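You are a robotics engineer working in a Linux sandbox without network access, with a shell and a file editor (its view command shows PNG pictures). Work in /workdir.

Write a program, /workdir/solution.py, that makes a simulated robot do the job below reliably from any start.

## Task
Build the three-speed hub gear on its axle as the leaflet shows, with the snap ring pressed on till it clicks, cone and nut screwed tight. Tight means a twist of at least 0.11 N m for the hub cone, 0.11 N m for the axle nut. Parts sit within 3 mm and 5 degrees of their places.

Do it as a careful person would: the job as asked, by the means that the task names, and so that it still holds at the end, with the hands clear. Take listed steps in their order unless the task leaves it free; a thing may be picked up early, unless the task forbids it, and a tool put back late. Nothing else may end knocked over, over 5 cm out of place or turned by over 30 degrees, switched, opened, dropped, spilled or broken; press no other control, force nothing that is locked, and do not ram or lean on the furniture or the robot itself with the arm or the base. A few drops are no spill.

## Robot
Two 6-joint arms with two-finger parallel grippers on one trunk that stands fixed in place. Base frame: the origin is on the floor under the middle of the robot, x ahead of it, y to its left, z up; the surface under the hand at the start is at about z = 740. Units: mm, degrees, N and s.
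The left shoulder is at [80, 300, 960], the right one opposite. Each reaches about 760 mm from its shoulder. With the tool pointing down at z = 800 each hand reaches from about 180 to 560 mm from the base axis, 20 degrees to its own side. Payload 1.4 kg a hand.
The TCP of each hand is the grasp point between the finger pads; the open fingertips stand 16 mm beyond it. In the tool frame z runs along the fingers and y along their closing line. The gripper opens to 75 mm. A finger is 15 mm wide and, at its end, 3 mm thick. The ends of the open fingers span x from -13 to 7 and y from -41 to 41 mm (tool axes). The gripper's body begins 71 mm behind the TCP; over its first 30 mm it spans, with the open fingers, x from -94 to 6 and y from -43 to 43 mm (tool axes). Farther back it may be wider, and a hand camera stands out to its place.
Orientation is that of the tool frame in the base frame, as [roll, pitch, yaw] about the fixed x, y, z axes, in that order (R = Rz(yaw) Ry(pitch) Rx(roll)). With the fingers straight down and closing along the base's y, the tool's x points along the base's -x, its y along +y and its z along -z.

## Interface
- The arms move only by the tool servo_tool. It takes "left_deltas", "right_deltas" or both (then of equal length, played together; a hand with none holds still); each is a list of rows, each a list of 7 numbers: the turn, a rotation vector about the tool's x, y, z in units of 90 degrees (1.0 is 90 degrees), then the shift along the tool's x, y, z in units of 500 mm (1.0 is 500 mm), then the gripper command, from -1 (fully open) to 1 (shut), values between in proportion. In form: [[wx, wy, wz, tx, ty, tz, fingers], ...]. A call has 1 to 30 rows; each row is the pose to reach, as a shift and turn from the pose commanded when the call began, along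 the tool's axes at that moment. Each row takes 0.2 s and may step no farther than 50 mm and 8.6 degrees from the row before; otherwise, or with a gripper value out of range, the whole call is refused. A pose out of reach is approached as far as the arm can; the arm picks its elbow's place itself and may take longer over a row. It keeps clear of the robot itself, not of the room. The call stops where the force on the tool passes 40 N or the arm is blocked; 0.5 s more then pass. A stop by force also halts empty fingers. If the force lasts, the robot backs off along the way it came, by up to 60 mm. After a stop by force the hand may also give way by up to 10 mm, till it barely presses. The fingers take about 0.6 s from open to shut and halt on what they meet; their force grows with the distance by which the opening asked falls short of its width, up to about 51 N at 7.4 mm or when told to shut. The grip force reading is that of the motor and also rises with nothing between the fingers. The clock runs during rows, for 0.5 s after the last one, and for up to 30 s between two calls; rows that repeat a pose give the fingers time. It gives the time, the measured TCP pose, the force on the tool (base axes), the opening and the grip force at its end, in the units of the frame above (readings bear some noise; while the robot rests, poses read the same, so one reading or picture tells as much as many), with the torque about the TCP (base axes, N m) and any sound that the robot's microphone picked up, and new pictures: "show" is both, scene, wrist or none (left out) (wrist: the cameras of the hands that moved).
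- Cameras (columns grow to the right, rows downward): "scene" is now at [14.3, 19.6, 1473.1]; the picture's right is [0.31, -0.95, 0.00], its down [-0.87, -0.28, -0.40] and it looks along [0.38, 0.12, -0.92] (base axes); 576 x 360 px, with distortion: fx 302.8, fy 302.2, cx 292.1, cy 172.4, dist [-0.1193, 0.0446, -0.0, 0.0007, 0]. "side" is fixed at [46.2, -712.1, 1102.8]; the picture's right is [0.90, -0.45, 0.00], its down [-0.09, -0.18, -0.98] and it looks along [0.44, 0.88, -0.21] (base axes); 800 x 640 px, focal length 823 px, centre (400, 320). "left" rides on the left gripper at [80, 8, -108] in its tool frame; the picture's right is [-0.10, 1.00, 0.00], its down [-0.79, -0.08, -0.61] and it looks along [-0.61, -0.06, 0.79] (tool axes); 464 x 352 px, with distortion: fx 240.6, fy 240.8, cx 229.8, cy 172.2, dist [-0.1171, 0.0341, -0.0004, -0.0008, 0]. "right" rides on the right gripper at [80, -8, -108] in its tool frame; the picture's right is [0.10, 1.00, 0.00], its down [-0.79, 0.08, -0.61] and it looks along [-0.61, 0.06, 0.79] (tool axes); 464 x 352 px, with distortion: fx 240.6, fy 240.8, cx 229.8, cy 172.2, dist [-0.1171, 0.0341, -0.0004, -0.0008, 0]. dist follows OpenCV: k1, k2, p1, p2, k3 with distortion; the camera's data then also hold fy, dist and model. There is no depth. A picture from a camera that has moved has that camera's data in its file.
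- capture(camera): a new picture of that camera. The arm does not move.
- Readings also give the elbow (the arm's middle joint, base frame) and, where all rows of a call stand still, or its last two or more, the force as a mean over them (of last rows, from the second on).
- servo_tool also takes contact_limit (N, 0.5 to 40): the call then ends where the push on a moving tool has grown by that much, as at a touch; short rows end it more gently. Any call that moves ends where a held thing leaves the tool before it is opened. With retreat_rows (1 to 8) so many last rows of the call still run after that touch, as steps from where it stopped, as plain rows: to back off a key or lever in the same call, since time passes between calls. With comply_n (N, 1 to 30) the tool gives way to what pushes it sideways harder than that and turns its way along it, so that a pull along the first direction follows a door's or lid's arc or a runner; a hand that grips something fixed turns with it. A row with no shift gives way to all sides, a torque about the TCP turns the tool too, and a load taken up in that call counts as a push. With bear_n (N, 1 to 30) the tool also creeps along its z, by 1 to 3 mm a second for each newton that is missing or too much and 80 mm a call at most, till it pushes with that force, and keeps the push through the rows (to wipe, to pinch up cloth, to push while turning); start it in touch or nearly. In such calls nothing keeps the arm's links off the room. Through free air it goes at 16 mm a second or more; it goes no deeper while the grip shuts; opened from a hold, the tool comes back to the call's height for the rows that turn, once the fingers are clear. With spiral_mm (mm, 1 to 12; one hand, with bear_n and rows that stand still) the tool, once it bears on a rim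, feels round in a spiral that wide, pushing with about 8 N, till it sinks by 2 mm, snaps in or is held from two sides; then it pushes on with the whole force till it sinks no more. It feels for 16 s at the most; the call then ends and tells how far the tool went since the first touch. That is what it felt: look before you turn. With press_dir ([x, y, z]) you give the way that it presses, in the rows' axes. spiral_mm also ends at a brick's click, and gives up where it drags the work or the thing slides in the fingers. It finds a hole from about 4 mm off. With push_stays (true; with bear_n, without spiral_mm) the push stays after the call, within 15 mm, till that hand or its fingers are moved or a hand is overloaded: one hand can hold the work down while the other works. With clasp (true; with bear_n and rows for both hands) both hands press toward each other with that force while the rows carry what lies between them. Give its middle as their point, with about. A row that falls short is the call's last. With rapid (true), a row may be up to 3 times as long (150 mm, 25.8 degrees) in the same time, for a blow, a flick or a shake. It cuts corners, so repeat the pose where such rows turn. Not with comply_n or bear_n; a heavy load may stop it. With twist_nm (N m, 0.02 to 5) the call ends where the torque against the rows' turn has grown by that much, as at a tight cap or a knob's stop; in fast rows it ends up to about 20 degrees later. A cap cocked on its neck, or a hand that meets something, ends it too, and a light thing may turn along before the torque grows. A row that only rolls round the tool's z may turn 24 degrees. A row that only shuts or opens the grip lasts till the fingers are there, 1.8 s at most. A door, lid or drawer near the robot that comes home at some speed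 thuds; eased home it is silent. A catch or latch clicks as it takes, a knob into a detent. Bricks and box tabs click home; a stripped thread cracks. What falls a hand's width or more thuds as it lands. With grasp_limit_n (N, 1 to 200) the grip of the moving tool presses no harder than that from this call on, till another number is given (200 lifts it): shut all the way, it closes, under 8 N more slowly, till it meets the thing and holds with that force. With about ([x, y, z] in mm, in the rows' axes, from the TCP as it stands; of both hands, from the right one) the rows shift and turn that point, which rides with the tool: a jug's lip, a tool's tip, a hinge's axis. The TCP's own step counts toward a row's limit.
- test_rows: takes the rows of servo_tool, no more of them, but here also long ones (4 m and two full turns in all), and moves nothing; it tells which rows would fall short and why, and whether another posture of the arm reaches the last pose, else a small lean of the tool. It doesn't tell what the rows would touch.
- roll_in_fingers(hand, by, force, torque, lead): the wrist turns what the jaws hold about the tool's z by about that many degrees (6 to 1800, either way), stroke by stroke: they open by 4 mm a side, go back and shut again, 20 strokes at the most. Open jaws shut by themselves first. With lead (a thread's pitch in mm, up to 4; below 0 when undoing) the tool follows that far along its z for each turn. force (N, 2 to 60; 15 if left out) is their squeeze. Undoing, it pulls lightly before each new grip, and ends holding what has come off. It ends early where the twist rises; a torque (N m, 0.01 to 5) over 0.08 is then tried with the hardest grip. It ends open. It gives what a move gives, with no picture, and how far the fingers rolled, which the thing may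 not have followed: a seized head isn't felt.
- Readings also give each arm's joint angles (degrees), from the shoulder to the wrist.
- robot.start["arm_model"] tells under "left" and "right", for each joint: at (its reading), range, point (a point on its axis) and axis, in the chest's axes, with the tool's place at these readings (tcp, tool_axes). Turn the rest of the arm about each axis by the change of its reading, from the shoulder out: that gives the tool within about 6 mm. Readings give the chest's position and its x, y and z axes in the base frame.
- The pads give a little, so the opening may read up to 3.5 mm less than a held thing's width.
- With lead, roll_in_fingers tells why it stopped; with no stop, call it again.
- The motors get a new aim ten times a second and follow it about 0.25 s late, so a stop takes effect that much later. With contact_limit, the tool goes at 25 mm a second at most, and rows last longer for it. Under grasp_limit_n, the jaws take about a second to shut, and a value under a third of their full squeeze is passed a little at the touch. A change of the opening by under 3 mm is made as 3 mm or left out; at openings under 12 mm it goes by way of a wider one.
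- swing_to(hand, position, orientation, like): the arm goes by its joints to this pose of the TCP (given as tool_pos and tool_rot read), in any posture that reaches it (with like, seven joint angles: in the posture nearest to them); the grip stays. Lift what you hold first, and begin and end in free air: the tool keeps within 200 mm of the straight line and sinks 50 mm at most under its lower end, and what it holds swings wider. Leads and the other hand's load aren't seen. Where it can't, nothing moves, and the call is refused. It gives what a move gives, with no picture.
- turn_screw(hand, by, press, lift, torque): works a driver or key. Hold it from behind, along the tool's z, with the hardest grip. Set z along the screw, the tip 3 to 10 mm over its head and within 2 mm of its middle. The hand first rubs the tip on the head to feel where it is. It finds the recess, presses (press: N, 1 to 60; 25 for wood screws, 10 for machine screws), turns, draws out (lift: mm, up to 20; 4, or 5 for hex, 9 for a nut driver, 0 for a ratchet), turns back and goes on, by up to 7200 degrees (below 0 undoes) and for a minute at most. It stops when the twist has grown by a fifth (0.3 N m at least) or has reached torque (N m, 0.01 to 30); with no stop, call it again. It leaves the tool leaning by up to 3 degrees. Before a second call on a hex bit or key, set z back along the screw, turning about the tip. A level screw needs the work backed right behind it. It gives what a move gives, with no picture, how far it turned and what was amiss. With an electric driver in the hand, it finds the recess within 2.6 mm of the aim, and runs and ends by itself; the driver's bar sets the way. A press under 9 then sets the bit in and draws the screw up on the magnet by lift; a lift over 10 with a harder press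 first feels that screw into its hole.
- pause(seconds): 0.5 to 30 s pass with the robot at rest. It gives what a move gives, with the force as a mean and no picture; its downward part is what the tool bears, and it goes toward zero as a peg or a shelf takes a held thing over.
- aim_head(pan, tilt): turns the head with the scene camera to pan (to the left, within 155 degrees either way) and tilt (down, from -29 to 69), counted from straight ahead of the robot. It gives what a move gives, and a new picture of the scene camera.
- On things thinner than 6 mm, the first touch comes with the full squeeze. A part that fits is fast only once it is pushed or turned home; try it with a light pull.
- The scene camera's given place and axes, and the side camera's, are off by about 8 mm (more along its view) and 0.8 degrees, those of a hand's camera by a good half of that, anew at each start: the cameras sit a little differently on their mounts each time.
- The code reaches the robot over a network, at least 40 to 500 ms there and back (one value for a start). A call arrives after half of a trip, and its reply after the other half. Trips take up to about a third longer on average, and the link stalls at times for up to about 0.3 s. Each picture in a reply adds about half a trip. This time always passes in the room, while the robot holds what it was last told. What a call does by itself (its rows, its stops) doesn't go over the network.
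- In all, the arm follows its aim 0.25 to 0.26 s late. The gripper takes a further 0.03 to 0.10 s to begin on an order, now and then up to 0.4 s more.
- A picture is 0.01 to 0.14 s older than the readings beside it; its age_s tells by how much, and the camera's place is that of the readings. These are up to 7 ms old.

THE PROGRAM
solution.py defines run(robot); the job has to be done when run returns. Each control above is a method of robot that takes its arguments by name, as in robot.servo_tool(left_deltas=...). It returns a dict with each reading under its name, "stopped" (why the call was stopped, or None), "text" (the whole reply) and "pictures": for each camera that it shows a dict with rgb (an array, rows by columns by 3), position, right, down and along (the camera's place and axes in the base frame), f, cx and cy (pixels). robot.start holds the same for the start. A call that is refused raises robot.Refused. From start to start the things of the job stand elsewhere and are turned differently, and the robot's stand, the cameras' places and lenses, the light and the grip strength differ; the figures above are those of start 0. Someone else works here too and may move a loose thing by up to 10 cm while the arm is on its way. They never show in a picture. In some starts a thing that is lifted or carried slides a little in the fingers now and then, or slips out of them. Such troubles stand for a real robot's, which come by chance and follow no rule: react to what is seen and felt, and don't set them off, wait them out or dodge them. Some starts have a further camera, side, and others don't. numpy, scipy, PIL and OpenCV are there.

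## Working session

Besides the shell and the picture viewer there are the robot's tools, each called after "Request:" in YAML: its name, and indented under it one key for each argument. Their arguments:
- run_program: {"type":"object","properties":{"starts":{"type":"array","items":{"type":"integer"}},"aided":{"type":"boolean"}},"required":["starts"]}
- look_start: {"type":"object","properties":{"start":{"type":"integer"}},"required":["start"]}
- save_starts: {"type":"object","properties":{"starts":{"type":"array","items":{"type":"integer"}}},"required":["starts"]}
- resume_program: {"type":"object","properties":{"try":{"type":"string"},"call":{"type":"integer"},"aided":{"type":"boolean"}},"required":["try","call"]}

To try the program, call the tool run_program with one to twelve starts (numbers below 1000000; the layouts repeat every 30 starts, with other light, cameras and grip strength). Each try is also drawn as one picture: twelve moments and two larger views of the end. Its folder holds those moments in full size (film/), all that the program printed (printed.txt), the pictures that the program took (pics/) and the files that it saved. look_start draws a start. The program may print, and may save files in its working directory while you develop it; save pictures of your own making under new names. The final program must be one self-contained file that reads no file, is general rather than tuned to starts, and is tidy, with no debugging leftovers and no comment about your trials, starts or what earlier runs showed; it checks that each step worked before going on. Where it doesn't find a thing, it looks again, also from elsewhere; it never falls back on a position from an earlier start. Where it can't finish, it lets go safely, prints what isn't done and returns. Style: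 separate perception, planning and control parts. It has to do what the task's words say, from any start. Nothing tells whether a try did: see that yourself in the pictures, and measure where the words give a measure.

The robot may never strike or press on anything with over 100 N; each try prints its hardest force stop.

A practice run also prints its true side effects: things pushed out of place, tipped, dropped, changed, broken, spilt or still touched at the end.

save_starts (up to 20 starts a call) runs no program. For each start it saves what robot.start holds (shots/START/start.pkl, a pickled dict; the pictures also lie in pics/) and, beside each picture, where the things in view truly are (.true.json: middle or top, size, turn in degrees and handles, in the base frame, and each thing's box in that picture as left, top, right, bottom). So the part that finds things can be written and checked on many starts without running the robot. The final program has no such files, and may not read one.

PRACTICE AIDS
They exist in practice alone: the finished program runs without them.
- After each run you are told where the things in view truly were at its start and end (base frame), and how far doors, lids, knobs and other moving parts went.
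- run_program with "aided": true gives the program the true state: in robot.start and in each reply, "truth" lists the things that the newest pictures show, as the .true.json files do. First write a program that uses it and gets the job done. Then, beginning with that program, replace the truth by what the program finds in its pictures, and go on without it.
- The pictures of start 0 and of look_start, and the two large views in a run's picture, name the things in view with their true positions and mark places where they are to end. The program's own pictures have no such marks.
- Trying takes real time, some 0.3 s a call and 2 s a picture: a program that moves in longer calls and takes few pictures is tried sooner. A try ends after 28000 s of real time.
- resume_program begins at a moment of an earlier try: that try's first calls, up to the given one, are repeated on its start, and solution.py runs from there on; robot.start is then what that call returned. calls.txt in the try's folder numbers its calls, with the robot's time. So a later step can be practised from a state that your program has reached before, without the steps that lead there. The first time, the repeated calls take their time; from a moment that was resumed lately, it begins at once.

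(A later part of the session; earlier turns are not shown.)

```bash
cd /workdir; cat src/34_parts* src/36_leaflet* src/50_planning*
```

```text
def tube(radius, height, bore, spacing=1.0):
    return Shape(spacing).cylinder(radius, 0, height).circle(bore, height)


PIN_HOLES = ngon(16.05, 3)
PAWL_SLOTS = ngon(17.7, 2, 90)
SNAP_BORE = 18


def cage_shape():
    shape = Shape().cylinder(28, 0, 5).cylinder(23.6, 5, 18).circle(9.1, 18)
    for hole in PIN_HOLES:
        shape.circle(2.7, 18, hole)
    return shape


def plate_shape():
    shape = tube(22, 5, 5.35, 1.5)
    for hole in PIN_HOLES:
        shape.circle(2.8, 5, hole)
    return shape


def gear_ring_shape():
    shape = Shape().cylinder(28, 0, 33.8).cylinder(24, 33.8, 40).circle(10.9, 40)
    for slot in PAWL_SLOTS:
        shape.outline(rectangle(13.2, 6.1, slot), 40)
    return shape


def sprocket_shape():
    tooth = np.array([(22.9, -3.4), (29.3, -1.7), (29.3, 1.7), (22.9, 3.4)])
    teeth = np.concatenate([tooth @ rot(UP * (7 + k * 360 / 13))[:2, :2].T for k in range(13)])
    shape = Shape(1.5).outline(teeth, 4.05).circle(18, 5)
    return shape.cylinder(22, 0, 5, rims=(False, False), flanks=False).cylinder(29.3, 1, 4, rims=(False, False), flanks=False)


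def pawl_shape():
    half = np.array([(3.35, -2.5), (6, -0.45), (6, 2.5)])
    return Shape(1).prism(np.r_[half, -half], 0, 14)


def ball_ring_shape():
    return Shape().cylinder(29, 0, 19).cylinder(27.7, 19, 20, rims=(False, False), flanks=False).circle(14.9, 20)


def driver_shape():
    return (Shape().cylinder(13.8, 0, 9.7).cylinder(21.5, 9.7, 13.3).cylinder(17.55, 13.3, 26, rims=(True, False))
            .circle(17.55, 27.5).circle(12.4, 27.5))


def cone_shape():
    return Shape(1).cylinder(10.1, 0, 2.2, rims=(True, False)).cylinder(12.3, 2.2, 13.7).circle(4.5, 13.7)


Marks = collections.namedtuple("Marks", "rings width phase period")
Marks.__doc__ = "Holes, grooves or lugs: circles (radius and height) that run through them, and their width, bearing and spacing in degrees."
LUGS = Marks([(16.6, 4), (17.1, 4)], 10, 0, 120)
BRASS, DARK, SILVER, BLUE = "brass", "dark", "silver", "blue"


class Kind:
    """A kind of part: its shape, the turn after which it looks the same (0 if round), and its colour."""

    def __init__(self, name, shape, period, colour, marks=None):
        self.name, self.shape, self.period, self.colour, self.marks = name, shape, period, colour, marks
        corners = np.concatenate(shape.hulls)
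        self.height, self.radius = corners[:, 2].max(), np.hypot(*corners[:, :2].T).max()
        self.flat, self.edge_count = bool(self.height < 6), len(shape.edges(np.array([200, 0, 0]))[0])
        self.shows_at = self.height * (0.85 if colour == SILVER else 0.5)


AXLE = Kind("axle", FIXTURE, 180, SILVER)
CAGE = Kind("planet cage", cage_shape(), 120, BRASS, Marks([(radius, 18) for radius in (15, 16, 17)], 18, 0, 120))
PIN = Kind("pinion pin", Shape(1).cylinder(2.5, 0.5, 27.3, rims=(True, False)).circle(1.8, 28).circle(1.8, 0), 0, SILVER)
PINION = Kind("planet pinion", tube(8, 10, 2.7), 0, DARK)
PLATE = Kind("cage plate", plate_shape(), 120, BRASS, Marks([(radius, 5) for radius in (15, 16, 17)], 18, 0, 120))
CLUTCH = Kind("sliding clutch", tube(8, 19, 5.05).prism(rectangle(24, 6), 0, 4).prism(rectangle(6, 24), 0, 4), 90, DARK)
GEAR_RING = Kind("gear ring", gear_ring_shape(), 180, SILVER, Marks([(radius, 40) for radius in (16.7, 17.7, 18.7)], 42, 90, 180))
SPRING = Kind("clutch spring", Shape(1).cylinder(6.7, 0.7, 17.3), 0, BLUE)
PAWL = Kind("pawl", pawl_shape(), 180, DARK)
BALL_RING = Kind("ball ring", ball_ring_shape(), 0, DARK)
DRIVER = Kind("sprocket driver", driver_shape(), 120, SILVER, Marks([(17.3, height) for height in (15.5, 18, 20.5, 23, 25)], 14, 0, 120))
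SPROCKET = Kind("sprocket", sprocket_shape(), 360 / 13, DARK)
SNAP_RING = Kind("snap ring", Shape().cylinder(21.95, 0.5, 4.5).circle(SNAP_BORE, 4.5), 0, BLUE)
RACE = Kind("ball race", Shape(1).cylinder(11.8, 0.5, 4).circle(5.6, 4), 0, BRASS)
CONE = Kind("hub cone", cone_shape(), 0, DARK)
NUT = Kind("axle nut", Shape(1).prism(ngon(9.85, 6), 0, 8.6).circle(5.2, 8.6), 60, SILVER)

PARTS_LIST = collections.Counter({CAGE: 1, PIN: 3, PINION: 3, PLATE: 1, CLUTCH: 1, GEAR_RING: 1, SPRING: 1, PAWL: 2,
                                  BALL_RING: 1, DRIVER: 1, SPROCKET: 1, SNAP_RING: 1, RACE: 1, CONE: 1, NUT: 1})
LYING = {PAWL: 2.5, SPRING: 7.0, PIN: 2.5, PINION: 7.8}
ON_TRAY = [(PIN, upright((-62, 95, 10))), (PIN, upright((-62, 55, 10))), (PIN, upright((-62, 15, 10))),
           (PLATE, upright((-5, 80.2, 20), 40)), (SPROCKET, upright((15.2, -5.2, 20), 10)),
           (SNAP_RING, upright((45.2, -88.5, 20))), (RACE, upright((-17.3, -85.8, 20)))]
TRAY = Shape(2.5).prism(rectangle(164, 240.4), 0, 10).prism(rectangle(28, 230.6, (-62, 0)), 10, 16)
for (kind, pose), radius in zip(ON_TRAY[3:], (11, 20, 19, 8)):
    TRAY.cylinder(radius, 10, 20, pose[:2, 3], rims=(False, False), flanks=False)
TRAY_FITTINGS = Shape().cylinder(6, 10, 22, (55, 80)).solid(box((-66, -58), (-88, -24), (15, 16)))


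def loaded_tray(contents=ON_TRAY, spacing=2.5):
    """The tray with the parts that it holds."""
    shape = Shape(spacing).join(TRAY, np.eye(4))
    for kind, pose in contents:
        shape.join(kind.shape, pose)
    return shape


# ---------------------------------------------------------------------------
# The leaflet
# ---------------------------------------------------------------------------

AXLE_TOP = 146.7


class Step(collections.namedtuple("Step", "kind carrier height entries offsets period drop", defaults=([(0, 0)], 0, 0))):
    """A part, the part that locates it, its foot's height when it is let go, the heights at which it enters a fit,
    its places on the locating part, the turns by which it fits there (0 if any), and how much deeper it ends."""

    @property
    def eccentric(self):
        return self.kind in (PIN, PINION, PAWL)


LEAFLET = [Step(CAGE, AXLE, 41.4, (AXLE_TOP, 69.6)),
           Step(PIN, CAGE, 49.6, (59.4,), PIN_HOLES),
           Step(PINION, PIN, 59.4, (77.6,)),
           Step(PLATE, CAGE, 69.4, (AXLE_TOP, 77.6), period=120),
           Step(CLUTCH, AXLE, 74.4, (AXLE_TOP,)),
           Step(GEAR_RING, CAGE, 47.4, (77.6, 69.4)),
           Step(SPRING, AXLE, 93.4, (AXLE_TOP,)),
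           Step(PAWL, GEAR_RING, 81.4, (87.4,), PAWL_SLOTS, 180),
           Step(BALL_RING, GEAR_RING, 82, (95.4,)),
           Step(DRIVER, BALL_RING, 91.8, (AXLE_TOP, 102)),
           Step(SPROCKET, DRIVER, 105.8, (117.8,), period=120),
           Step(SNAP_RING, DRIVER, 112.3, (119.5,), drop=1.3),
           Step(RACE, DRIVER, 121.5, (AXLE_TOP,), drop=5),
           Step(CONE, AXLE, 126.5, (AXLE_TOP,), drop=4),
           Step(NUT, AXLE, 142.3, (AXLE_TOP,), drop=6)]


class Site(collections.namedtuple("Site", "step carrier offset")):
    """One place of a step."""

    def seat(self, yaw=0.0, height=None):
        """The part's pose there, turned as near to yaw as it fits, or the same at another height."""
        if self.step.period:
            yaw += wrap(yaw_of(self.carrier.pose) - yaw, self.step.period)
        top = apply(self.carrier.pose, (*self.offset, self.carrier.kind.height))
        return upright((*top[:2], TABLE + (self.step.height if height is None else height)), yaw)

    @property
    def movable(self):
        """The parts that locate the place and may have shifted on the axle, outermost first."""
        return [part for part in (self.carrier, *self.carrier.carriers) if part.kind is not AXLE][::-1]


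# ---------------------------------------------------------------------------
# Planning: grasps, clear ways and places to watch from
# ---------------------------------------------------------------------------

Grip = collections.namedtuple("Grip", "width tip pitch force")
Grip.__doc__ = "Width between the pads, height of the fingertips on the part, the pitch that suits best, and the squeeze."
GRIPS = {CAGE: Grip(47.2, 10, 47, 45), PIN: Grip(5, 19, 44, 35), PINION: Grip(14.8, 1.5, 36, 45),
         PLATE: Grip(44, 0, 36, 45), CLUTCH: Grip(15, 8, 28, 45), GEAR_RING: Grip(56, 24, 32, 50),
         SPRING: Grip(14, 8, 28, 45), PAWL: Grip(12, 8, 44, 40), BALL_RING: Grip(58, 8, 28, 50),
         DRIVER: Grip(35.2, 17, 28, 45), SPROCKET: Grip(58, -2, 20, 45), SNAP_RING: Grip(43.9, 1, 20, 45),
         RACE: Grip(23.6, 1.2, 24, 35), CONE: Grip(24.8, 4, 20, 45), NUT: Grip(17, 2.5, 20, 45)}
HOVER = 45.0
GAP_AT_AXLE, GRAZING = 0.5, -1.0
STEEP, TIPPING, TIPPED = (20, 10, 30, 0, 38, -10, 42, 45, 48, -20, 52, -30), -34, 47


def grasp(part, azimuth, pitch):
    """The tool pose at which the fingertips pinch a part; one that lies is taken near its top if it is to be stood up."""
    kind, R = part.kind, leaning(UP, azimuth, pitch)[:3, :3]
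    point = part.pose[:3, 3] + UP * max(GRIPS[kind].tip, 0.8 if part.pose[2, 3] < TABLE + 15 else -9)
    if part.lying:
        toward_top = max(kind.height / 10, GRIPS[kind].tip - kind.height / 2)
        point = part.middle + direction(azimuth) * toward_top * (pitch == TIPPING) - UP * min(LYING[kind] + 0.3, 5)
    share, tips = np.clip(0.5 + pitch / 60, 0.1, 0.9), FINGERTIP @ R.T
    return frame(point - np.r_[(share * tips[0] + (1 - share) * tips[1])[:2], tips[:, 2].min()], R)


def grasp_azimuths(part, pitch, anyhow=False):
    """The azimuths from which the fingers close squarely on a part; anyhow adds those at which it turns to suit them."""
    if part.lying:
        step = 180 if part.kind is not PAWL else 360 if pitch == TIPPING else 90
        square = heading(part.pose[:3, 2]) + np.arange(0, 359.9, step)
        return np.add.outer(square, (0, -15, 15, -28, 28) if anyhow else 0).ravel()
    if anyhow and part.kind is PAWL:
        return yaw_of(part.pose) + np.add.outer((0, 180), (98, 106, 0, -18, 18, -35, 35)).ravel()
    teeth = 13 if part.pose[2, 3] < TABLE + 15 else 26
    step, phase = {PAWL: (180, 98), NUT: (60, 0), SPROCKET: (360 / teeth, 7)}.get(part.kind, (12, -yaw_of(part.pose)))
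    azimuths = yaw_of(part.pose) + phase + np.arange(0, 359.9, step)
    return azimuths[np.abs(np.sin(np.radians(azimuths - heading(part.pose[:3, 2])))) * tilt_of(part.pose) < 7]


def twist_in_grip(part, tool):
    """By how many degrees the closing fingers turn a part about the vertical."""
    if part.lying:
        return wrap(azimuth_of(tool) - heading(part.pose[:3, 2]), 90 if part.kind is PAWL else 180)
    return wrap(azimuth_of(tool) - yaw_of(part.pose), 90) if part.kind is PAWL else 0.0


def hold_of(part, tool):
    """A part's pose in the tool frame once the fingers have shut on it."""
    turn = wrap(azimuth_of(tool) - heading(part.pose[:3, 2])) if part.lying and part.kind is not PAWL else twist_in_grip(part, tool)
    hold = inv(tool) @ turned(part.pose, UP * turn, part.middle)
    return shifted(hold, (0, -apply(hold, UP * part.kind.height / 2)[1], 0))


def width_in(kind, hold):
    """The width of a held part between the pads."""
    return (12, 5, 14)[np.argmax(np.abs(hold[1, :3]))] if kind is PAWL else GRIPS[kind].width


@functools.lru_cache(maxsize=None)
def hand_planes(opening):
    """The bounding planes of the hand's bodies, those of all but the fingers with an allowance."""
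    solids = [planes + (0, 0, 0, -3 * (corners[:, 2].min() < -100)) for planes, corners in hand_shape(opening).solids]
    return np.concatenate(solids), np.cumsum([0] + [len(planes) for planes in solids[:-1]])


class Room:
    """The free space round one hand."""

    def __init__(self, bodies, points=()):
        self.points = np.concatenate([apply(pose, shape.cloud) for shape, pose in bodies] + list(points))
        self.tree = cKDTree(self.points)

    def clearance(self, tool, opening, load=None):
        """About how far (up to 30 mm) the hand, and the load that it holds, keep from everything."""
        planes, starts = hand_planes(round(opening))
        near = self.points[self.tree.query_ball_point(apply(tool, (0, 0, -95)), 165)]
        gap = min(30, apply(tool, np.concatenate(hand_shape(round(opening)).hulls[6:]))[:, 2].min() - TABLE - 3)
        if len(near):
            near = apply(inv(tool), near)
            near = near[(np.abs(near[:, 1]) < 92) & (near[:, 2] < 47)]
            gap = np.maximum.reduceat(near @ planes[:, :3].T + planes[:, 3], starts, axis=1).min(initial=gap)
        if load is not None:
            gap = min(gap, self.tree.query(apply(tool, load), distance_upper_bound=30)[0].min())
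        return gap


def arm_cloud(arm, joints=None):
    """Points on the hand and the forearm, grown a little."""
    frames = arm.chain.frames((arm.posture.joints if joints is None else joints) + arm.body.errors[:6])
    links = [a + np.outer(np.linspace(0, 1, 8), b - a) for a, b in zip(frames[1:4, :3, 3], frames[2:5, :3, 3])]
    around = np.r_[np.eye(3), -np.eye(3)] * 45
    hand = hand_shape(round(arm.opening / 25) * 25).cloud
    outward = (hand - hand.mean(0)) / np.linalg.norm(hand - hand.mean(0), axis=1)[:, None]
    return np.r_[apply(frames[6], hand + 10 * outward), (np.concatenate(links)[:, None] + around).reshape(-1, 3)]


Way = collections.namedtuple("Way", "arm pick place opening anyhow beyond", defaults=(False, 0))
Way.__doc__ = "The tool poses that take a part and set it down; beyond is how far past its middle the fingers pinch it."


class Planner:
    """Chooses how to take a part and how to bring it to its place."""

    def __init__(self, bench, arms):
        self.bench, self.arms, self.tried = bench, arms, []
        self.own_body = Room([(PEDESTAL, np.eye(4))])

    def room(self, without=(), other=None, robot=PEDESTAL, bodies=(), points=()):
        """The free space without some parts, and with the other arm and further things."""
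        return Room([(robot, np.eye(4)), *self.bench.bodies(without), *bodies],
                    [self.bench.clutter, *points] + ([] if other is None else [arm_cloud(other)]))

    @staticmethod
    def reaches(arm, tool, margin=4):
        joints = arm.body.joints(tool)
        return arm.chain.margin(joints) > margin and joints[2] > 2.5 * margin + 5 and all(np.abs(joints - one).max() > 2.5 * margin for one in arm.barred)

    def highest(self, arm, tool, rise):
        """The tool pose raised by so much, or as far as the arm reaches."""
        heights = np.linspace(0, rise, math.ceil(rise / 5) + 1)[1:] if rise > 0 else []
        return raised(tool, max(itertools.takewhile(lambda height: self.reaches(arm, raised(tool, height), 2), heights), default=0))

    def leeway(self, arm, room, tool, opening, rise):
        """How far the hand keeps from everything as it comes straight down to the pose from so high above it."""
        least = 30 if all(self.reaches(arm, raised(tool, height)) for height in (0, rise)) else -30
        for height in 0, 8, 18, 30, rise:
            if least > -2:
                least = min(least, room.clearance(raised(tool, height), opening) - 0.04 * height)
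        return least

    @staticmethod
    def strain(arm, tool):
        """A cost for poses at which the arm is nearly stretched."""
        return 0.5 * max(0, 45 - arm.body.joints(tool)[2])
< truncated lines 295-314 >
...       count += sum(max(0, 1 - self.own_body.clearance(raised(tool, height), 30) / 22) for height in (0, HOVER))
        if 15 < norm((part.middle - self.bench.axle)[:2]) < 100:
            for eye in apply(tool, CAMERA) + np.outer((0, HOVER), UP):
                count += any(one.kind.shape.hides(apply(inv(one.pose), part.middle[None]), apply(inv(one.pose), eye), 3)[0] for one in self.bench.built)
        return count

    def placings(self, arm, site, hold):
        """The tool poses that seat a held part, each with its cost, the handiest first."""
        found = []
        for yaw in np.arange(0, 359.9, site.step.period or 8):
            seat = site.seat(yaw)
            tool = seat @ inv(hold)
            askew, aside = abs(self.askew(arm, tool)), site.step.eccentric * abs(wrap(azimuth_of(tool) - heading(self.bench.axle - seat[:3, 3])))
            if askew < 46 and aside < 21:
                found.append((0.2 * askew + 0.3 * aside + self.strain(arm, raised(tool, 20)), tool))
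        return sorted(found, key=lambda one: one[0])

    def seats(self, arm, room, step, tool, gap=GAP_AT_AXLE):
        """Whether the hand can bring the part of a step down to the tool pose."""
        rise = max(step.entries) - step.height + (35 if step.eccentric else 10)
        return self.leeway(arm, room, tool, loose_for(step.kind), rise) > gap

    def placing(self, arm, room, site, hold, gaps=(GAP_AT_AXLE, GRAZING)):
        tools = [tool for _, tool in self.placings(arm, site, hold)]
        return next((tool for gap in gaps for tool in tools if self.seats(arm, room, site.step, tool, gap)), None)

    def presented(self, arm, site):
        """The site as it will be once its carrier is turned to face the arm."""
        if not site.step.eccentric:
            return site
        axle, carrier = self.bench.axle, site.carrier
        turn = heading(arm.chain.base - axle) - heading(site.seat()[:3, 3] - axle)
        return site._replace(carrier=Part(carrier.kind, turned(carrier.pose, UP * turn, axle)))

    def way(self, part, site, without=()):
        """The handiest grasp that takes the part from where it is to the site; a pin, which does not stand, even if it lies."""
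        if part.lying and part.kind is not PIN or self.bench.may_lean(part):
            return None
        root = site.movable[:1] * site.step.eccentric
        room, options = self.room([part, *without, *(self.bench.riders(root[0]) if root else ())]), []
        for cost, arm, pick in self.picks(part, [TIPPING] if part.lying else pitches_for(part.kind)):
            options += [(cost + more, arm, pick, place) for more, place in self.placings(arm, self.presented(arm, site), hold_of(part, pick))[:1]]
        for _, arm, pick, place in sorted(options, key=lambda option: option[0]):
            if self.leeway(arm, room, pick, wide_for(part.kind), HOVER) > 5 and self.seats(arm, room, site.step, place):
                return Way(arm, pick, place, wide_for(part.kind))
        return None

    def set_downs(self, arm, part, hold, pitch):
        """The tool poses of a pitch that put a held part on a bare spot, the handiest first, and its poses there."""
        room, axle, bare = self.room([part], robot=KEEP_OUT), self.bench.axle, self.bench.bare
        gaps = room.tree.query(np.c_[bare, np.full(len(bare), TABLE + 8)])[0] - part.kind.radius
        reaches = np.array([np.linalg.norm(bare - one.chain.base[:2], axis=1) for one in self.arms])
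        handy = 310 if tilt_of(leaning((0, 0, 0), 0, pitch) @ hold) > 45 else 420
        costs = np.abs(reaches.min(0) - handy) + 0.4 * np.linalg.norm(bare - axle[:2], axis=1) - 3 * np.minimum(gaps, 60)
        spots = bare[[i for i in np.argsort(costs) if gaps[i] > 28]]
        while len(spots):
            spot, spots = spots[0], spots[np.linalg.norm(spots - spots[0], axis=1) > 50]
            for askew in 0, -30, 30, -60, 60, -90, 90:
                tool = leaning((0, 0, 0), heading(spot - arm.chain.base[:2]) + askew, pitch)
                corners = apply(tool @ hold, np.concatenate(part.kind.shape.hulls))
                tool = shifted(tool, np.r_[spot - corners.mean(0)[:2], TABLE - corners[:, 2].min()])
                if self.leeway(arm, room, tool, wide_for(part.kind), HOVER) > 3:
                    yield tool, Part(part.kind, settled(part.kind, tool @ hold))

    def safe_picks(self, part, pitches, room, arms=None):
        """The grasps on a part that keep clear of everything else; those with little room to spare come last."""
        tight, wide = [], wide_for(part.kind)
        variants = [(wide, 0), (wide - 6, 0)] + [(wide - 6, beyond) for beyond in (3, -3, 5.5, -5.5) if part.kind is PAWL]
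        for _, arm, square in sorted(self.picks(part, pitches, anyhow=True), key=lambda option: option[0]):
            for opening, beyond in variants * (arm in (arms or self.arms)):
                way = Way(arm, shifted(square, direction(azimuth_of(square)) * beyond), None, opening, True, beyond)
                leeway = self.leeway(arm, room, way.pick, opening, HOVER)
                if leeway > 5 and not beyond:
                    yield way
                    break
                if leeway > GRAZING and not self.bench.holds_up(apply(way.pick, np.concatenate(mirrored(FINGER_END, opening)))):
                    tight.append((min(leeway, 5) + opening / 4 - abs(beyond) / 4, way))
                if leeway < -8:
                    break
        yield from (way for _, way in sorted(tight, key=lambda option: -option[0]))

    def detour(self, part, site=None):
        """A way to a bare spot, if possible one from which the part can go on to the site or be stood up."""
        def ready(moved):
            if moved.lying and (moved.kind is not PIN or site is None):
                return any(abs(twist_in_grip(moved, way.pick)) < 1 for way in self.safe_picks(moved, [TIPPING], room))
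            if site is None:
                return any(itertools.islice(self.safe_picks(moved, STEEP[:1], self.later_room(part)), 1))
            return self.way(moved, site, [part])

        room, fallback = self.room([part]), None
        for pitches in ([TIPPING], STEEP)[not part.lying or part.kind is PIN:]:
            ways = [way for arm in self.arms for way in itertools.islice(self.safe_picks(part, pitches, room, [arm]), 1)]
            for way in sorted(ways, key=lambda way: -min(6, self.leeway(way.arm, room, way.pick, way.opening, HOVER)) + abs(pitch_of(way.pick) - pitches[0]) / 20):
                pitch = pitch_of(way.pick) if pitches is STEEP else TIPPED
                for place, moved in itertools.islice(self.set_downs(way.arm, part, hold_of(part, way.pick), pitch), 50):
                    if ready(moved):
                        return way._replace(place=place)
                    fallback = fallback or way._replace(place=place)
        if fallback is None:
            raise Setback(f"there is no way to take the {part.kind.name}")
        return fallback

    def later_room(self, part):
        """The room round a part as it will be when its turn has come."""
        earlier = list(itertools.takewhile(lambda step: step.kind is not part.kind, LEAFLET))
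        stack = [(step.kind.shape, upright((*self.bench.axle[:2], TABLE + step.height))) for step in earlier]
        gone = [one for one in self.bench.loose + self.bench.on_tray if any(step.kind is one.kind for step in earlier)]
        return self.room([part, *gone], bodies=stack)

    def endangered(self):
        """A loose part that can be taken now, but can hardly be seen or taken once the stack has grown."""
        def leeway(part, room):
            way = next(self.safe_picks(part, STEEP, room), None)
            return -9 if way is None else self.leeway(way.arm, room, way.pick, way.opening, HOVER)

        for part in self.bench.loose:
            distance = norm((part.middle - self.bench.axle)[:2])
            if distance < 170 and (now := leeway(part, self.room([part]))) > -9:
                if distance < 55 or leeway(part, self.later_room(part)) < min(4, now - 2):
                    return part
        return None

    def by_nearness(self):
        return sorted(self.arms, key=lambda arm: norm((arm.chain.base - self.bench.axle)[:2]))

    def on_axle(self, part, azimuth, pitch):
        """The tool pose that holds a part squarely on the axle."""
        return grasp(Part(part.kind, upright((*self.bench.axle[:2], part.pose[2, 3]))), azimuth, pitch)

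    def stroke(self, arms, part, widest, spans):
        """An arm, a pitch and the bearings between which it can turn a part on the axle, by the first of the spans that fits."""
        room = self.room([part])

        @functools.lru_cache(maxsize=None)
        def ends(arm, pitch):
            def free(azimuth):
                return self.leeway(arm, room, self.on_axle(part, azimuth, pitch), wide_for(part.kind), 30) > GAP_AT_AXLE

            ahead = heading(self.bench.axle - arm.chain.base)
            return [[np.nan, *itertools.takewhile(free, ahead + side * np.arange(0, widest + 1, 5))][-1] for side in (-1, 1)]

        for span, arm, pitch in itertools.product(spans, arms, pitches_for(part.kind)):
            low, high = ends(arm, pitch)
            if high - low >= span - 1:
                return arm, pitch, low, high
        raise Setback(f"no hand can turn the {part.kind.name}")

    def vantages(self, arm, joints):
        """Swivels (in joint readings) to places beside a hovering hand from where its camera gains depth, the widest first."""
        room = self.room(other=arm.other)
        step = np.eye(6)[0] * np.degrees(10 / norm((arm.body.tool_at(joints)[:3, 3] - arm.chain.base)[:2]))

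        def free(side):
            steps = (joints + side * k * step for k in range(1, 10))
            return side * len(list(itertools.takewhile(lambda q: room.clearance(arm.body.tool_at(q), 60) > 8, steps)))

        near = np.sign(arm.aim[0] - joints[0])
        return [count * step for count in sorted(np.outer((1, 0.4), (free(near), free(-near))).ravel(), key=abs, reverse=True) + [0]]

    def lifted(self, arm, joints):
        """Joint readings for a pose high above this one, drawn in as far as need be."""
        tool = arm.body.tool_at(joints)
        inward = -direction(heading(tool[:3, 3] - arm.chain.base))
        for back, steeper in sorted(itertools.product(range(-120, 241, 30), range(-30, 31, 10)), key=lambda x: abs(x[0]) + 3 * abs(x[1])):
            high = shifted(turned(tool, np.cross(UP, inward) * steeper, tool[:3, 3]), inward * back + UP * max(0, TABLE + 225 - tool[2, 3]))
            if self.reaches(arm, high):
                return arm.body.joints(high)
        return joints

    def route(self, arm, goal):
        """Joint readings through which the arm swings to the goal clear of everything, if there are any."""
        room, start = self.room([arm.load], arm.other), arm.aim
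        load = None if arm.load is None else apply(arm.hold, np.concatenate(arm.load.kind.shape.hulls))

        def gap(joints):
            return room.clearance(arm.body.tool_at(joints), arm.opening, load)

        def worst(stops):
            """The least gap on the way; near the ends, where the hand has to be close to things, gaps count for more."""
            least = 20
            for a, b in zip(stops, stops[1:]):
                for q in np.linspace(a, b, math.ceil(np.abs(b - a).max() / 1.5) + 2)[1:-1]:
                    due = min(20, *(free + 0.5 * np.abs(q - end).max() for end, free in ends))
                    least = min(least, gap(q) + 20 - due)
                    if least < 10:
                        return least
            return least

        ends = [(start, gap(start) - 3), (goal, gap(goal) - 3)]
        up, over = self.lifted(arm, start), self.lifted(arm, goal)
        choices = [[], [up], [over], [up, over]]
        for posture in arm.rest, arm.outlook(0, 215, 975, 8):
            back = [np.r_[q[0], posture[1:]] for q in (start, goal)]
            choices += [[up, *back, over], [*back, over], [up, *back], back]
        best = 10, None
        for vias in choices:
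            best = max(best, (worst([start, *vias, goal]), [*vias, goal]), key=lambda one: one[0])
            if best[0] >= 20:
                break
        return best[1]

    def close_ups(self, arm):
        """Tool poses like those of the work, from which a hand sees the fixture or the tray."""
        room, fixture, tray = self.room(), self.bench.axle + 120 * UP, apply(self.bench.tray, (-30, 20, 95))
        for target, short, pitch, askew in ((tray, 40, 24, 0), (tray, 40, 44, 0), (fixture, 80, 45, -35), (fixture, 80, 25, -35),
                                            (fixture, 80, 25, 0), (fixture, 80, 45, 0), (fixture, 80, 45, 35), (fixture, 80, 25, 35)):
            azimuth = heading(target - arm.chain.base) + askew * -arm.sign
            tools = (leaning(target - direction(azimuth) * (short + back) + UP * rise, azimuth, pitch) for rise in (0, 30) for back in (0, 30, 60))
            yield from itertools.islice((tool for tool in tools if self.reaches(arm, tool, 8) and room.clearance(tool, arm.WIDE) > 25), 1)

    def lookout(self, arm, tools, points):
        """Joint readings from which the idle arm sees the points well while the other hand works at the tool poses."""
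        busy = [arm_cloud(arm.other, arm.other.body.joints(tool)) for tool in tools]
        room, target, options = self.room(robot=KEEP_OUT, points=busy), np.mean(points, 0), []
        ahead, working = heading(target - arm.chain.base), azimuth_of(tools[-1])
        for distance, swing, aside, down in itertools.product((190, 210, 230, 255, 285, 330, 420), range(-60, 61, 15), (-30, 0, 30), (22, 32)):
            across = abs(math.sin(math.radians(ahead + swing - working)))
            tool = leaning(target, ahead + swing + aside, 52.3 - down + (8 if aside else 20))
            eye = target - distance * (direction(ahead + swing) * math.cos(math.radians(down)) - UP * math.sin(math.radians(down)))
            options.append((min(across, 0.9) / (distance + 60) * (1 + abs(aside) / 200 + down / 400), shifted(tool, eye - (tool @ arm.body.mount)[:3, 3])))
        for _, tool in sorted(options, key=lambda option: -option[0]):
            if self.reaches(arm, tool) and room.clearance(tool, 0) > 20:
                eye = (tool @ arm.body.mount)[:3, 3]
                if not hand_shape(0, False).hides(apply(inv(tool), points), apply(inv(tool), eye), 3).any():
                    return arm.body.joints(tool)
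        raise Setback("there is no place to watch from")


def pitches_for(kind):
    best = GRIPS[kind].pitch
    return [best + change for change in (0, 3, -3, 6, -6, 10, -10, 14, 18, 22) if best + change <= 52]


def loose_for(kind):
    """The opening that lets a part go."""
    return max(13, GRIPS[kind].width + 7)


def wide_for(kind):
    """The opening with which the fingers come down round a part."""
    return min(Arm.WIDE, GRIPS[kind].width + 16)
```

```bash
cd /workdir; sed -n 134,160p src/50_planning*; cat src/60_arm*
```

```text
    def strain(arm, tool):
        """A cost for poses at which the arm is nearly stretched."""
        return 0.5 * max(0, 45 - arm.body.joints(tool)[2])

    @staticmethod
    def askew(arm, tool):
        """By how many degrees the hand points away from straight out."""
        return wrap(azimuth_of(tool) - heading(tool[:3, 3] - arm.chain.base))

    def picks(self, part, pitches, anyhow=False):
        """All grasps on a part that an arm reaches, each with its cost."""
        for arm, pitch in itertools.product(self.arms, pitches):
            for tool in (grasp(part, azimuth, pitch) for azimuth in grasp_azimuths(part, pitch, anyhow)):
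                if abs(self.askew(arm, tool)) < (105 if anyhow else 75) and self.reaches(arm, tool):
                    yield (abs(pitch - pitches[0]) + 0.12 * abs(self.askew(arm, tool)) + abs(twist_in_grip(part, tool))
                           + 0.3 * self.strain(arm, tool) + 25 * self.drawbacks(part, tool)), arm, tool

    def drawbacks(self, part, tool):
        """Counts the like grasps that were tried in vain, and the heights of the hand at which the stack hides the part
        or at which the robot's own body is near."""
        count = sum(norm(untwist(inv(tool) @ one)) < 20 for one in self.tried)
        if tool[0, 3] < 330:
            count += sum(max(0, 1 - self.own_body.clearance(raised(tool, height), 30) / 22) for height in (0, HOVER))
        if 15 < norm((part.middle - self.bench.axle)[:2]) < 100:
            for eye in apply(tool, CAMERA) + np.outer((0, HOVER), UP):
                count += any(one.kind.shape.hides(apply(inv(one.pose), part.middle[None]), apply(inv(one.pose), eye), 3)[0] for one in self.bench.built)
        return count
# ---------------------------------------------------------------------------
# Control: one arm
# ---------------------------------------------------------------------------

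class Setback(Exception):
    """A step did not go as planned; it may be tried again."""


def camera_pose(picture):
    axes = np.array([picture["right"], picture["down"], picture["along"]], float).T
    return frame(picture["position"], Rotation.from_matrix(axes).as_matrix())


class Arm:
    """Moves one hand to true poses, making up for the friction and the softness of its joints."""

    LOST_MOTION = np.array([0.03, 0.26, 0.02, 0.58, 0.45, 0.5]) + BACKLASH
    STIFFNESS = np.radians([250, 250, 300, 10, 10, 10])
    WIDE = 75.0

    def __init__(self, robot, side):
        self.robot, self.side = robot, side
        self.sign = 1 if side == "left" else -1
        self.chain = Chain(robot.start["arm_model"][side], np.array(robot.start["chest position"]))
        self.reply = robot.start
        self.commanded = self.reading
        self.body = Body(self.chain, inv(self.reading) @ camera_pose(robot.start["pictures"][side]))
        self.aim, self.lead, self.trim = self.chain.joints(self.reading), np.zeros(6), np.zeros(6)
        self.play, self.barred = np.zeros(6), []
        self.asked_opening, self.heard = self.WIDE, ""
        self.other = self.load = self.hold = None
        self.rest = self.outlook(-20, 300, 975, 0)

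    @property
    def reading(self):
        R = Rotation.from_euler("xyz", self.reply[self.side + "_tool_rot"], degrees=True).as_matrix()
        return frame(self.reply[self.side + "_tool_pos"], R)

    @property
    def posture(self):
        return Posture(self.chain.joints(self.reading), self.play)

    @property
    def tool(self):
        return self.body.tool(self.posture)

    @property
    def opening(self):
        return self.reply[self.side + "_opening"]

    @property
    def gripping(self):
        return self.asked_opening == 0 and self.opening > 1.5

    @property
    def fell_short(self):
        return any(key.startswith(self.side + " hand") for key in self.reply)

    @property
    def clicked(self):
        return "snap" in self.heard or "click" in self.heard

    @property
    def stance(self):
        return Stance(self.body, self.posture, self.opening)

    def outlook(self, inward, reach, height, pitch, twisted=0):
        """Joint readings for a pose given by its bearing toward the other arm and its distance from the shoulder."""
        position = np.r_[self.chain.base[:2] + direction(-self.sign * inward)[:2] * reach, height]
        return self.chain.joints(leaning(position, -self.sign * (inward + twisted), pitch))

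    def _take(self, reply):
        before = self.posture.joints
        self.reply = self.other.reply = reply
        self.heard += str(reply.get("heard", ""))
        self.play = np.clip(self.play + (self.posture.joints - before) / BACKLASH, -1, 1)
        return reply

    def look(self, still=False):
        if not still:
            self._take(self.robot.pause(seconds=0.5))
        picture = self.robot.capture(camera=self.side)["pictures"][self.side]
        return HandView(picture, self.stance, self.other.stance)

    def reset(self, joints):
        """Swings to the joint readings through free air, which also makes the commanded pose known."""
        goal = self.chain.tool(joints)
        angles = Rotation.from_matrix(goal[:3, :3]).as_euler("xyz", degrees=True)
        try:
            self._take(self.robot.swing_to(hand=self.side, position=goal[:3, 3].tolist(), orientation=angles.tolist()))
        except self.robot.Refused:
            return
        self.commanded, self.aim, self.lead = goal, joints, np.zeros(6)
        self._check()

    def _check(self):
        """Raises a setback if the last move did not run to its end."""
        if self.reply["stopped"] or self.fell_short:
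            self.commanded = self.reading
            self.aim, self.lead, self.trim = self.chain.joints(self.reading), np.zeros(6), np.zeros(6)
            raise Setback(f"the {self.side} arm stopped: {self.reply['stopped'] or 'out of reach'}")

    def _rows(self, poses):
        steps = [untwist(inv(self.commanded) @ pose) for pose in poses]
        fingers = 1 - 2 * self.asked_opening / self.WIDE
        return {self.side + "_deltas": [[*(step[3:] / 90).tolist(), *(step[:3] / 500).tolist(), fingers] for step in steps]}

    def _send(self, commands, **options):
        """Plays joint commands as rows."""
        poses = [self.commanded]
        for goal in map(self.chain.tool, commands):
            step = untwist(inv(poses[-1]) @ goal)
            n, start = math.ceil(max(norm(step[:3]) / 45, norm(step[3:]) / 8, 1)), poses[-1]
            poses += [between(start, goal, (k + 1) / n) for k in range(n)]
        for first in range(1, len(poses), 30):
            chunk = poses[first:first + 30]
            try:
                self._take(self.robot.servo_tool(**self._rows(chunk), show="none", **options))
            except self.robot.Refused as refusal:
                raise Setback(f"a move of the {self.side} arm was refused: {refusal}") from refusal
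            self.commanded = chunk[-1]
            self._check()

    def rehearse(self, *stops):
        """Whether the robot would let the arm swing through the joint readings, as far as its own body goes."""
        path = [a + (b - a) * k / 3 for a, b in zip((self.aim, *stops), stops) for k in (1, 2, 3)]
        try:
            return "robot's body" not in self.robot.test_rows(**self._rows(map(self.chain.tool, path)))["text"]
        except self.robot.Refused:
            return True

    def follow(self, path, push=0.0, **options):
        """Runs through joint readings, one a row, and pushes down with so many newtons; it turns back where the way is barred."""
        commands, run, start = [], np.zeros(6), self.aim
        for joints, force in zip(path, np.broadcast_to(push, len(path))):
            step = joints + self.trim - self.aim
            self.lead = np.clip(self.lead + 8 * step, -self.LOST_MOTION, self.LOST_MOTION)
            self.aim, run = joints + self.trim, np.where(step * run < 0, step, run + step)
            commands.append(self.aim + self.lead + self.chain.torques(joints, -force * UP) / self.STIFFNESS)
        try:
            self._send(commands, **options)
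        except Setback:
            if self.fell_short:
                self.barred.append(self.aim)
                self._send([*commands[:np.argmin(np.abs(commands - self.aim).max(1))][::-1], start])
                self.aim = start
            raise
        self.play = np.where(np.abs(run) > 0.8, np.sign(run), self.play)

    def swing(self, *stops):
        """Moves by the joints through the stops, easing in and out."""
        stops = np.array([self.aim - self.trim, *stops])
        self.trim = self.trim * (self.load is not None) * (0, 0, 0, 1, 0, 0)
        way = np.r_[0, np.cumsum(np.abs(np.diff(stops, axis=0)).max(1) + 1e-6)]
        parts = eased(math.ceil(way[-1] / 5) + 2) * way[-1]
        self.follow(np.array([np.interp(parts, way, joint) for joint in stops.T]).T)

    @property
    def goal(self):
        """The true pose that the tool was last sent to."""
        return self.body.tool_at(self.aim - self.trim)

    def trace(self, poses, push=0.0, **options):
        """Runs through true tool poses, one a row."""
        path = [self.body.joints(pose) for pose in poses]
        if path[-1][2] < 6 or self.chain.margin(path[-1]) < 0:
            raise Setback(f"the {self.side} arm does not reach")
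        self.follow(path, push, **options)

    def glide(self, goal, speed=60.0, **options):
        """Moves the tool along a straight line, at so many millimetres a second."""
        start = self.goal
        step = untwist(inv(start) @ goal)
        n = math.ceil(max(norm(step[:3]) / (0.2 * speed), norm(step[3:]) / 4)) + 1
        self.trace([between(start, goal, part) for part in eased(n)], **options)

    def learn(self, share=0.7):
        """Takes a share of what the joints fall short of their aim in free air into the trim."""
        change = share * (self.aim - self.trim - self.body.joints(self.tool))
        self.trim = np.clip(self.trim + change, -4, 4)

    def settle(self, goal, within=1.0, tries=2, speed=60.0):
        """Glides to a pose in free air and trims the joints till the readings agree."""
        self.glide(goal, speed)
        for _ in range(tries):
            if norm(apply(self.tool, FINGERTIP[0]) - apply(goal, FINGERTIP[0])) < within:
                break
            self.learn()
            self.trace([goal] * 2)

    def grip(self, opening, **options):
        self.asked_opening = float(np.clip(opening, 0, self.WIDE))
        self._send([self.chain.joints(self.commanded)] * 3, **options)


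def eased(n):
    parts = np.arange(1, n + 1) / n
    return parts - 0.7 * np.sin(2 * np.pi * parts) / (2 * np.pi)
```

```bash
cd /workdir; sed -n 1,290p src/70_handling*
```

```text
# ---------------------------------------------------------------------------
# Control: taking parts and setting them down
# ---------------------------------------------------------------------------

SWEEP = [(240, 945, -10, [(-45, 0), (-10, 0), (25, -10), (60, -25)]),
         (370, 940, -3, [(68, -25), (42, -10), (15, 25), (-12, 0), (-40, 0)]),
         (470, 930, 15, [(-25, 0), (0, -10), (20, 25), (44, -10)])]


SEARCH = [(-0.7, 0, 0), (-0.7, 0, 0), (-1, 0.5, 0), (-0.2, -0.5, 0), (-0.7, 0, 3), (-0.7, 0, -3), (0.3, 0.3, 0), (-1.7, -0.3, 0),
          (-0.7, 0, 6), (-0.7, 0, -6), (-0.7, 1, 0), (-0.7, -1, 0), (0.3, 0, 2), (-1.5, 0, -2), (-0.7, 0, 9), (-0.7, 0, -9)]
WIGGLE = (2, 4, 6, 8, 8, 6, 4, 2, 0, -2, -4, -6, -8, -8, -6, -4, -2, 0, 2, 3, 1, 0, 0)
TWIST = 0.25


def arc(start, end, step=7):
    """Bearings from one to another, easing in and out."""
    return start + wrap(end - start) * eased(math.ceil(abs(wrap(end - start)) / step) + 2)


class Hands:
    """Both arms, with what they know of the bench."""

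    def __init__(self, robot):
        self.arms = [Arm(robot, "left"), Arm(robot, "right")]
        self.arms[0].other, self.arms[1].other = self.arms[::-1]
        self.bench = self.planner = self.background = None
        self.sweeps = 0

    def sweep(self):
        """Views of the whole bench; each sweep looks from other places than the one before."""
        views, (aside, out) = [], ((0, 0), (-11, 25), (7, -25))[self.sweeps % 3]
        self.sweeps += 1
        for arm in self.arms:
            for reach, height, pitch, bearings in SWEEP:
                for inward, twisted in bearings:
                    arm.swing(arm.outlook(inward + aside, reach + out, height, pitch + out / 5, twisted))
                    views.append(arm.look())
            arm.swing(arm.rest)
        return views

    def close_ups(self):
        views = []
        for arm in self.arms:
            for tool in self.planner.close_ups(arm):
                with contextlib.suppress(Setback):
                    self.travel(arm, arm.body.joints(tool))
                    views.append(arm.look())
            self.retire(arm)
        return views

    def get_acquainted(self):
        """Finds the fixture, the tray and the parts, and learns the arms' errors on the way."""
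        for arm in self.arms:
            arm.reset(arm.rest)
        views = self.sweep()
        for arm in self.arms:
            arm.body.find_mount([view.picture for view in views if view.own.body is arm.body][::2], Arm.WIDE)
        calibration = calibrate([arm.body for arm in self.arms], [view.update() for view in views])
        self.planner = Planner(Bench(calibration), self.arms)
        self.planner.bench.find_clutter(views)
        close = self.close_ups()
        dump((views, close, calibration), "survey.pkl")
        refine(calibration, close)
        self.planner.bench = self.bench = Bench(calibration)
        self.bench.take_stock([view.update() for view in views + close])
        checkpoint("survey")

    def travel(self, arm, joints):
        if any(one.load is not None and not one.gripping for one in self.arms):
            raise Setback("the part has slipped out")
        route = self.planner.route(arm, joints)
        if route is None:
            raise Setback(f"the {arm.side} arm has no clear way")
        arm.reset(arm.aim)
        arm.swing(*route)

    def rise(self, arm, height, speed=40):
        arm.glide(self.planner.highest(arm, arm.goal, height), speed)

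    def retire(self, arm):
        """Draws an arm back, after the other one if that is in its way."""
        if np.abs(arm.aim - arm.rest).max() > 3:
            if self.planner.route(arm, arm.rest) is None:
                self.travel(arm.other, arm.other.rest)
            self.travel(arm, arm.rest)

    def close_in(self, part, way):
        """Brings the open fingers down round a part by sight, unless the way is barred or the part stands otherwise than thought."""
        arm, planned, pitch, before = way.arm, azimuth_of(way.pick), round(pitch_of(way.pick)), Part(part.kind, part.pose)
        self.retire(arm.other)
        hover, pick = (arm.body.joints(raised(way.pick, height)) for height in (HOVER, 0))
        routes = ((aside, self.planner.route(arm, hover + aside)) for aside in self.planner.vantages(arm, hover))
        aside = next((aside for aside, route in routes if route and arm.rehearse(*route, hover, pick)), None)
        if aside is None:
            arm.barred.append(pick)
            return False
        self.travel(arm, hover + aside)
        arm.grip(way.opening)
        arm.swing(hover + 0.85 * aside)
        approach = Approach(self.bench, part, arm.look())
        arm.swing(hover)
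        for attempt in range(6):
            if approach.locate(arm.look()) < 0.4:
                part.doubted = True
                raise Setback(f"the {part.kind.name} is not where it was")
            azimuth = min(grasp_azimuths(part, pitch, way.anyhow), key=lambda azimuth: abs(wrap(azimuth - planned)))
            tool = shifted(grasp(part, azimuth, pitch), direction(azimuth) * way.beyond)
            keyed_otherwise = part.kind in (PLATE, SPROCKET) and not way.anyhow and abs(wrap(yaw_of(part.pose) - yaw_of(before.pose), 120)) > 12
            moved = part.lying != before.lying or norm(part.middle - before.middle) > 16
            if not attempt and (moved or keyed_otherwise or abs(wrap(azimuth - planned)) > 20 or not self.planner.reaches(arm, tool, 1)):
                return False
            miss = rot(-UP * azimuth) @ (apply(arm.tool, FINGERTIP[0]) - apply(tool, FINGERTIP[0]))
            note("closing in", miss)
            if (np.abs(miss) < np.array([2.2, 1.8, 5 if part.lying else 1.1]) + 0.4 * max(0, attempt - 2)).all():
                return True
            if not attempt:
                arm.glide(raised(tool, HOVER))
                arm.settle(raised(tool, 16), 1.5)
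                continue
            if attempt > 1 and miss[2] < 2.5 and not part.lying:
                arm.learn(0.3)
            arm.trace([raised(tool, height) for height in (10, 10, 7, 4, 2, 0.7, 0)])
        raise Setback(f"the fingers do not get round the {part.kind.name}")

    def take(self, part, way):
        """Grips a part and lifts it, unless the way has to be planned anew."""
        arm = way.arm
        try:
            if not self.close_in(part, way):
                return False
            self.grip(arm, part, arm.tool)
        except Setback:
            self.planner.tried.append(way.pick)
            raise
        (self.bench.loose if part.home is None else self.bench.on_tray).remove(part)
        part.home = part.site = None
        self.rise(arm, HOVER, 60)
        if part.lying and part.kind is PIN:
            arm.grip(0, grasp_limit_n=GRIPS[PIN].force)
        arm.learn(0.5)
        return True

    @staticmethod
    def grip(arm, part, tool):
        """Shuts the fingers, which are at the tool pose, on a part."""
        arm.hold = hold_of(part, tool)
        arm.grip(0, grasp_limit_n=14 if part.lying else GRIPS[part.kind].force)
        note("gripped", arm.opening, width_in(part.kind, arm.hold))
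        if not -3.6 < arm.opening - width_in(part.kind, arm.hold) < 2.5:
            raise Setback(f"the fingers missed the {part.kind.name}")
        arm.load = part

    def set_down(self, arm, tool):
        """Lowers the held part, at a tool pose, till it rests on the bench."""
        part = arm.load
        tool = raised(tool, TABLE - apply(tool @ arm.hold, np.concatenate(part.kind.shape.hulls))[:, 2].min())
        self.retire(arm.other)
        self.travel(arm, arm.body.joints(raised(tool, HOVER)))
        arm.settle(raised(tool, 10), 1.5)
        yielding = UP + 0.7 * math.sin(math.radians(2 * pitch_of(tool))) * direction(azimuth_of(tool))
        for height in np.arange(3, -10, -1.0):
            arm.glide(raised(tool, height), 15)
            note("down", height, (arm.tool @ arm.hold - tool @ arm.hold)[:3, 3])
            if (arm.tool @ arm.hold - raised(tool, height) @ arm.hold)[:3, 3] @ yielding > (2 if height < -1.5 else 3.5):
                break
        part.pose = settled(part.kind, arm.tool @ arm.hold)
        self.let_go(arm)
        self.bench.loose.append(part)
        self.rise(arm, HOVER)

    def views(self, arm):
        """A view by the working hand and one by the watching hand."""
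        views = [arm.look(), arm.other.look(still=True)]
        views[1].attend(self.background, [one.body for one in self.bench.built])
        return views

    def gauge(self, arm, free=(), known=True):
        """Measures the held part and the free parts of the stack; gives the hold with the hand's own error in it."""
        part, views = arm.load, self.views(arm)
        gauge = Gauge(self.bench, views, apply(arm.tool, FINGERTIP[0]), free)
        good = gauge.measure(part, arm.hold, known)
        note("gauge", part or free[-1], views, gauge.riders[part or free[-1]].score, None if good else gauge.riders[part or free[-1]].pose, "|", np.array([rider.score for rider in gauge.riders.values()]), round(gauge.fingers.score, 2), "" if part is None else (inv(gauge.tool) @ gauge.riders[part].pose)[:3, 3].round(1), *[(untwist(one.pose)[[0, 1, 2, 5]] - np.r_[self.bench.axle, 0]).round(1) for one in free if one is not free[-1] or part])
        if not good:
            raise Setback("the parts at the axle do not look as they should")
        if part is None:
            return inv(arm.tool) @ gauge.tool
        arm.hold = inv(gauge.tool) @ part.pose
        return inv(arm.tool) @ part.pose

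    def watch(self, arm, tools, heights):
        """Brings the idle arm to where it sees the axle while this one works at the tool poses."""
        points = self.bench.axle + np.outer(heights, UP)
        joints = self.planner.lookout(arm.other, tools, points)
        if arm.other.opening > 20:
            arm.other.grip(0)
        self.travel(arm.other, joints)
        self.background = arm.other.look()
        if arm.load is not None:
            self.background.blockers.append((arm.load.kind.shape, arm.tool @ arm.hold))

    def hover_over(self, arm, tool, rise, opening):
        """Brings a hand so far over a pose at the axle, or as far as it reaches; it opens before the axle comes between its fingers."""
        above = self.planner.highest(arm, tool, rise)
        self.retire(arm.other)
        self.travel(arm, arm.body.joints(shifted(raised(above, 10), direction(azimuth_of(above)) * -50)))
        arm.grip(opening)
        arm.glide(above)
        return above

    def turn(self, arm, part, angle):
        """Turns a part on the axle, stroke by stroke."""
        grip = GRIPS[part.kind]
        arm, pitch, low, high = self.planner.stroke((arm, arm.other), part, 45, [30])
        tool = functools.partial(self.planner.on_axle, part, pitch=pitch)
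        count = math.ceil(abs(angle) / (high - low))
        swept = (low + high) / 2 + angle / count * (eased(math.ceil(abs(angle) / count / 3) + 2) - 0.5)
        start = (low + high - angle / count) / 2
        note("turn", arm.side, angle, low, high, count)
        self.hover_over(arm, tool(start), AXLE_TOP + TABLE - part.pose[2, 3], wide_for(part.kind))
        for stroke in range(count):
            if stroke:
                arm.trace([tool(azimuth) for azimuth in swept[::-2]])
            arm.settle(tool(start), 1.5)
            arm.grip(0, grasp_limit_n=15)
            before = azimuth_of(arm.tool)
            note("gripped", arm.opening, grip.width)
            arm.trace([tool(azimuth) for azimuth in swept])
            self.bench.move(part, turned(part.pose, UP * wrap(azimuth_of(arm.tool) - before), part.pose[:3, 3]))
            note("turned", untwist(inv(arm.goal) @ arm.tool), yaw_of(part.pose))
            arm.grip(wide_for(part.kind))
        self.rise(arm, AXLE_TOP + TABLE - part.pose[2, 3], 100)

    def present(self, arm, step, hold):
        """An empty site of the step that the arm can reach with this hold, turned toward it if need be."""
        for _ in range(3):
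            sites, room = self.bench.sites(step), self.planner.room()
            for site in sites:
                if self.planner.placing(arm, room, site, hold, [GAP_AT_AXLE]) is not None:
                    return site
            if not sites[0].step.eccentric:
                break
            facing = heading(arm.chain.base - self.bench.axle)
            angle = min((wrap(facing - heading(site.seat()[:3, 3] - self.bench.axle)) for site in sites), key=abs)
            self.turn(arm, sites[0].movable[0], angle - np.clip(angle, -15, 15))
        raise Setback(f"the {step.kind.name} cannot be brought to its place")

    def bring(self, arm, site):
        """Carries the held part over the axle and gauges it there, under the other hand's eye; gives the hold."""
        step, place = site.step, self.planner.placing(arm, self.planner.room([arm.load]), site, arm.hold)
        if place is None:
            raise Setback(f"the {step.kind.name} is held so that it cannot be seated")
        above = self.planner.highest(arm, place, AXLE_TOP + 12 - step.height)
        waiting = shifted(raised(above, 14), direction(azimuth_of(place)) * -35)
        self.travel(arm, arm.body.joints(waiting))
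        self.watch(arm, [waiting, above, between(above, place, 0.5), place], (30, step.height, AXLE_TOP + 20))
        arm.glide(above)
        hold = self.gauge(arm, site.movable, known=False)
        note("hold", untwist(arm.hold)[:3], untwist(inv(grasp(Part(step.kind, upright(UP * 900)), 0, pitch_of(arm.tool))) @ upright(UP * 900))[:3])
        if not self.planner.seats(arm, self.planner.room(), step, site.seat(yaw_of(arm.load.pose)) @ inv(arm.hold), GRAZING):
            raise Setback(f"the {step.kind.name} has shifted in the fingers")
        return hold

    def line_up(self, arm, tool, within):
        """Comes down to just above a tool pose, again and again till the readings put the hand within so much of it."""
        point = FINGERTIP[0] if arm.load is None else arm.hold[:3, 3]
        for _ in range(6):
            arm.trace([raised(tool, 7)] * 2 + [raised(tool, height) for height in (5, 3.5, 2.5)])
            miss = rot(-UP * azimuth_of(tool)) @ (apply(arm.tool, point) - apply(raised(tool, 2.5), point))
            note("lined", miss)
            if (np.abs(miss) < (1.3 * within, within, 1.5)).all():
                return
            if norm(miss) > 8:
                raise Setback(f"the {arm.side} hand is held up")
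            arm.learn(0.2 if norm(miss) < 2 else 0.4)

    def enter(self, arm, site, entry, hold):
        """Gets the held part's foot past a height at which the fit becomes tight; gives the hold."""
        part = arm.load

        def tool(height, offset=(0, 0, 0)):
            outward, across, turn = offset
            seat = site.seat(yaw_of(part.pose), entry + height) @ upright((0, 0, 0), turn * (site.step.period == 120))
            return shifted(seat, rot(UP * azimuth_of(arm.goal)) @ (outward, across, 0)) @ inv(hold)

        if site.step.eccentric and part.pose[2, 3] - TABLE > entry + 20:
            arm.glide(tool(part.pose[2, 3] - TABLE - entry - 3, (-5, 0, 0)))
            arm.glide(tool(9, (-5, 0, 0)))
        for attempt, offset in enumerate(SEARCH):
            if attempt or part.pose[2, 3] - TABLE > entry + 20:
```

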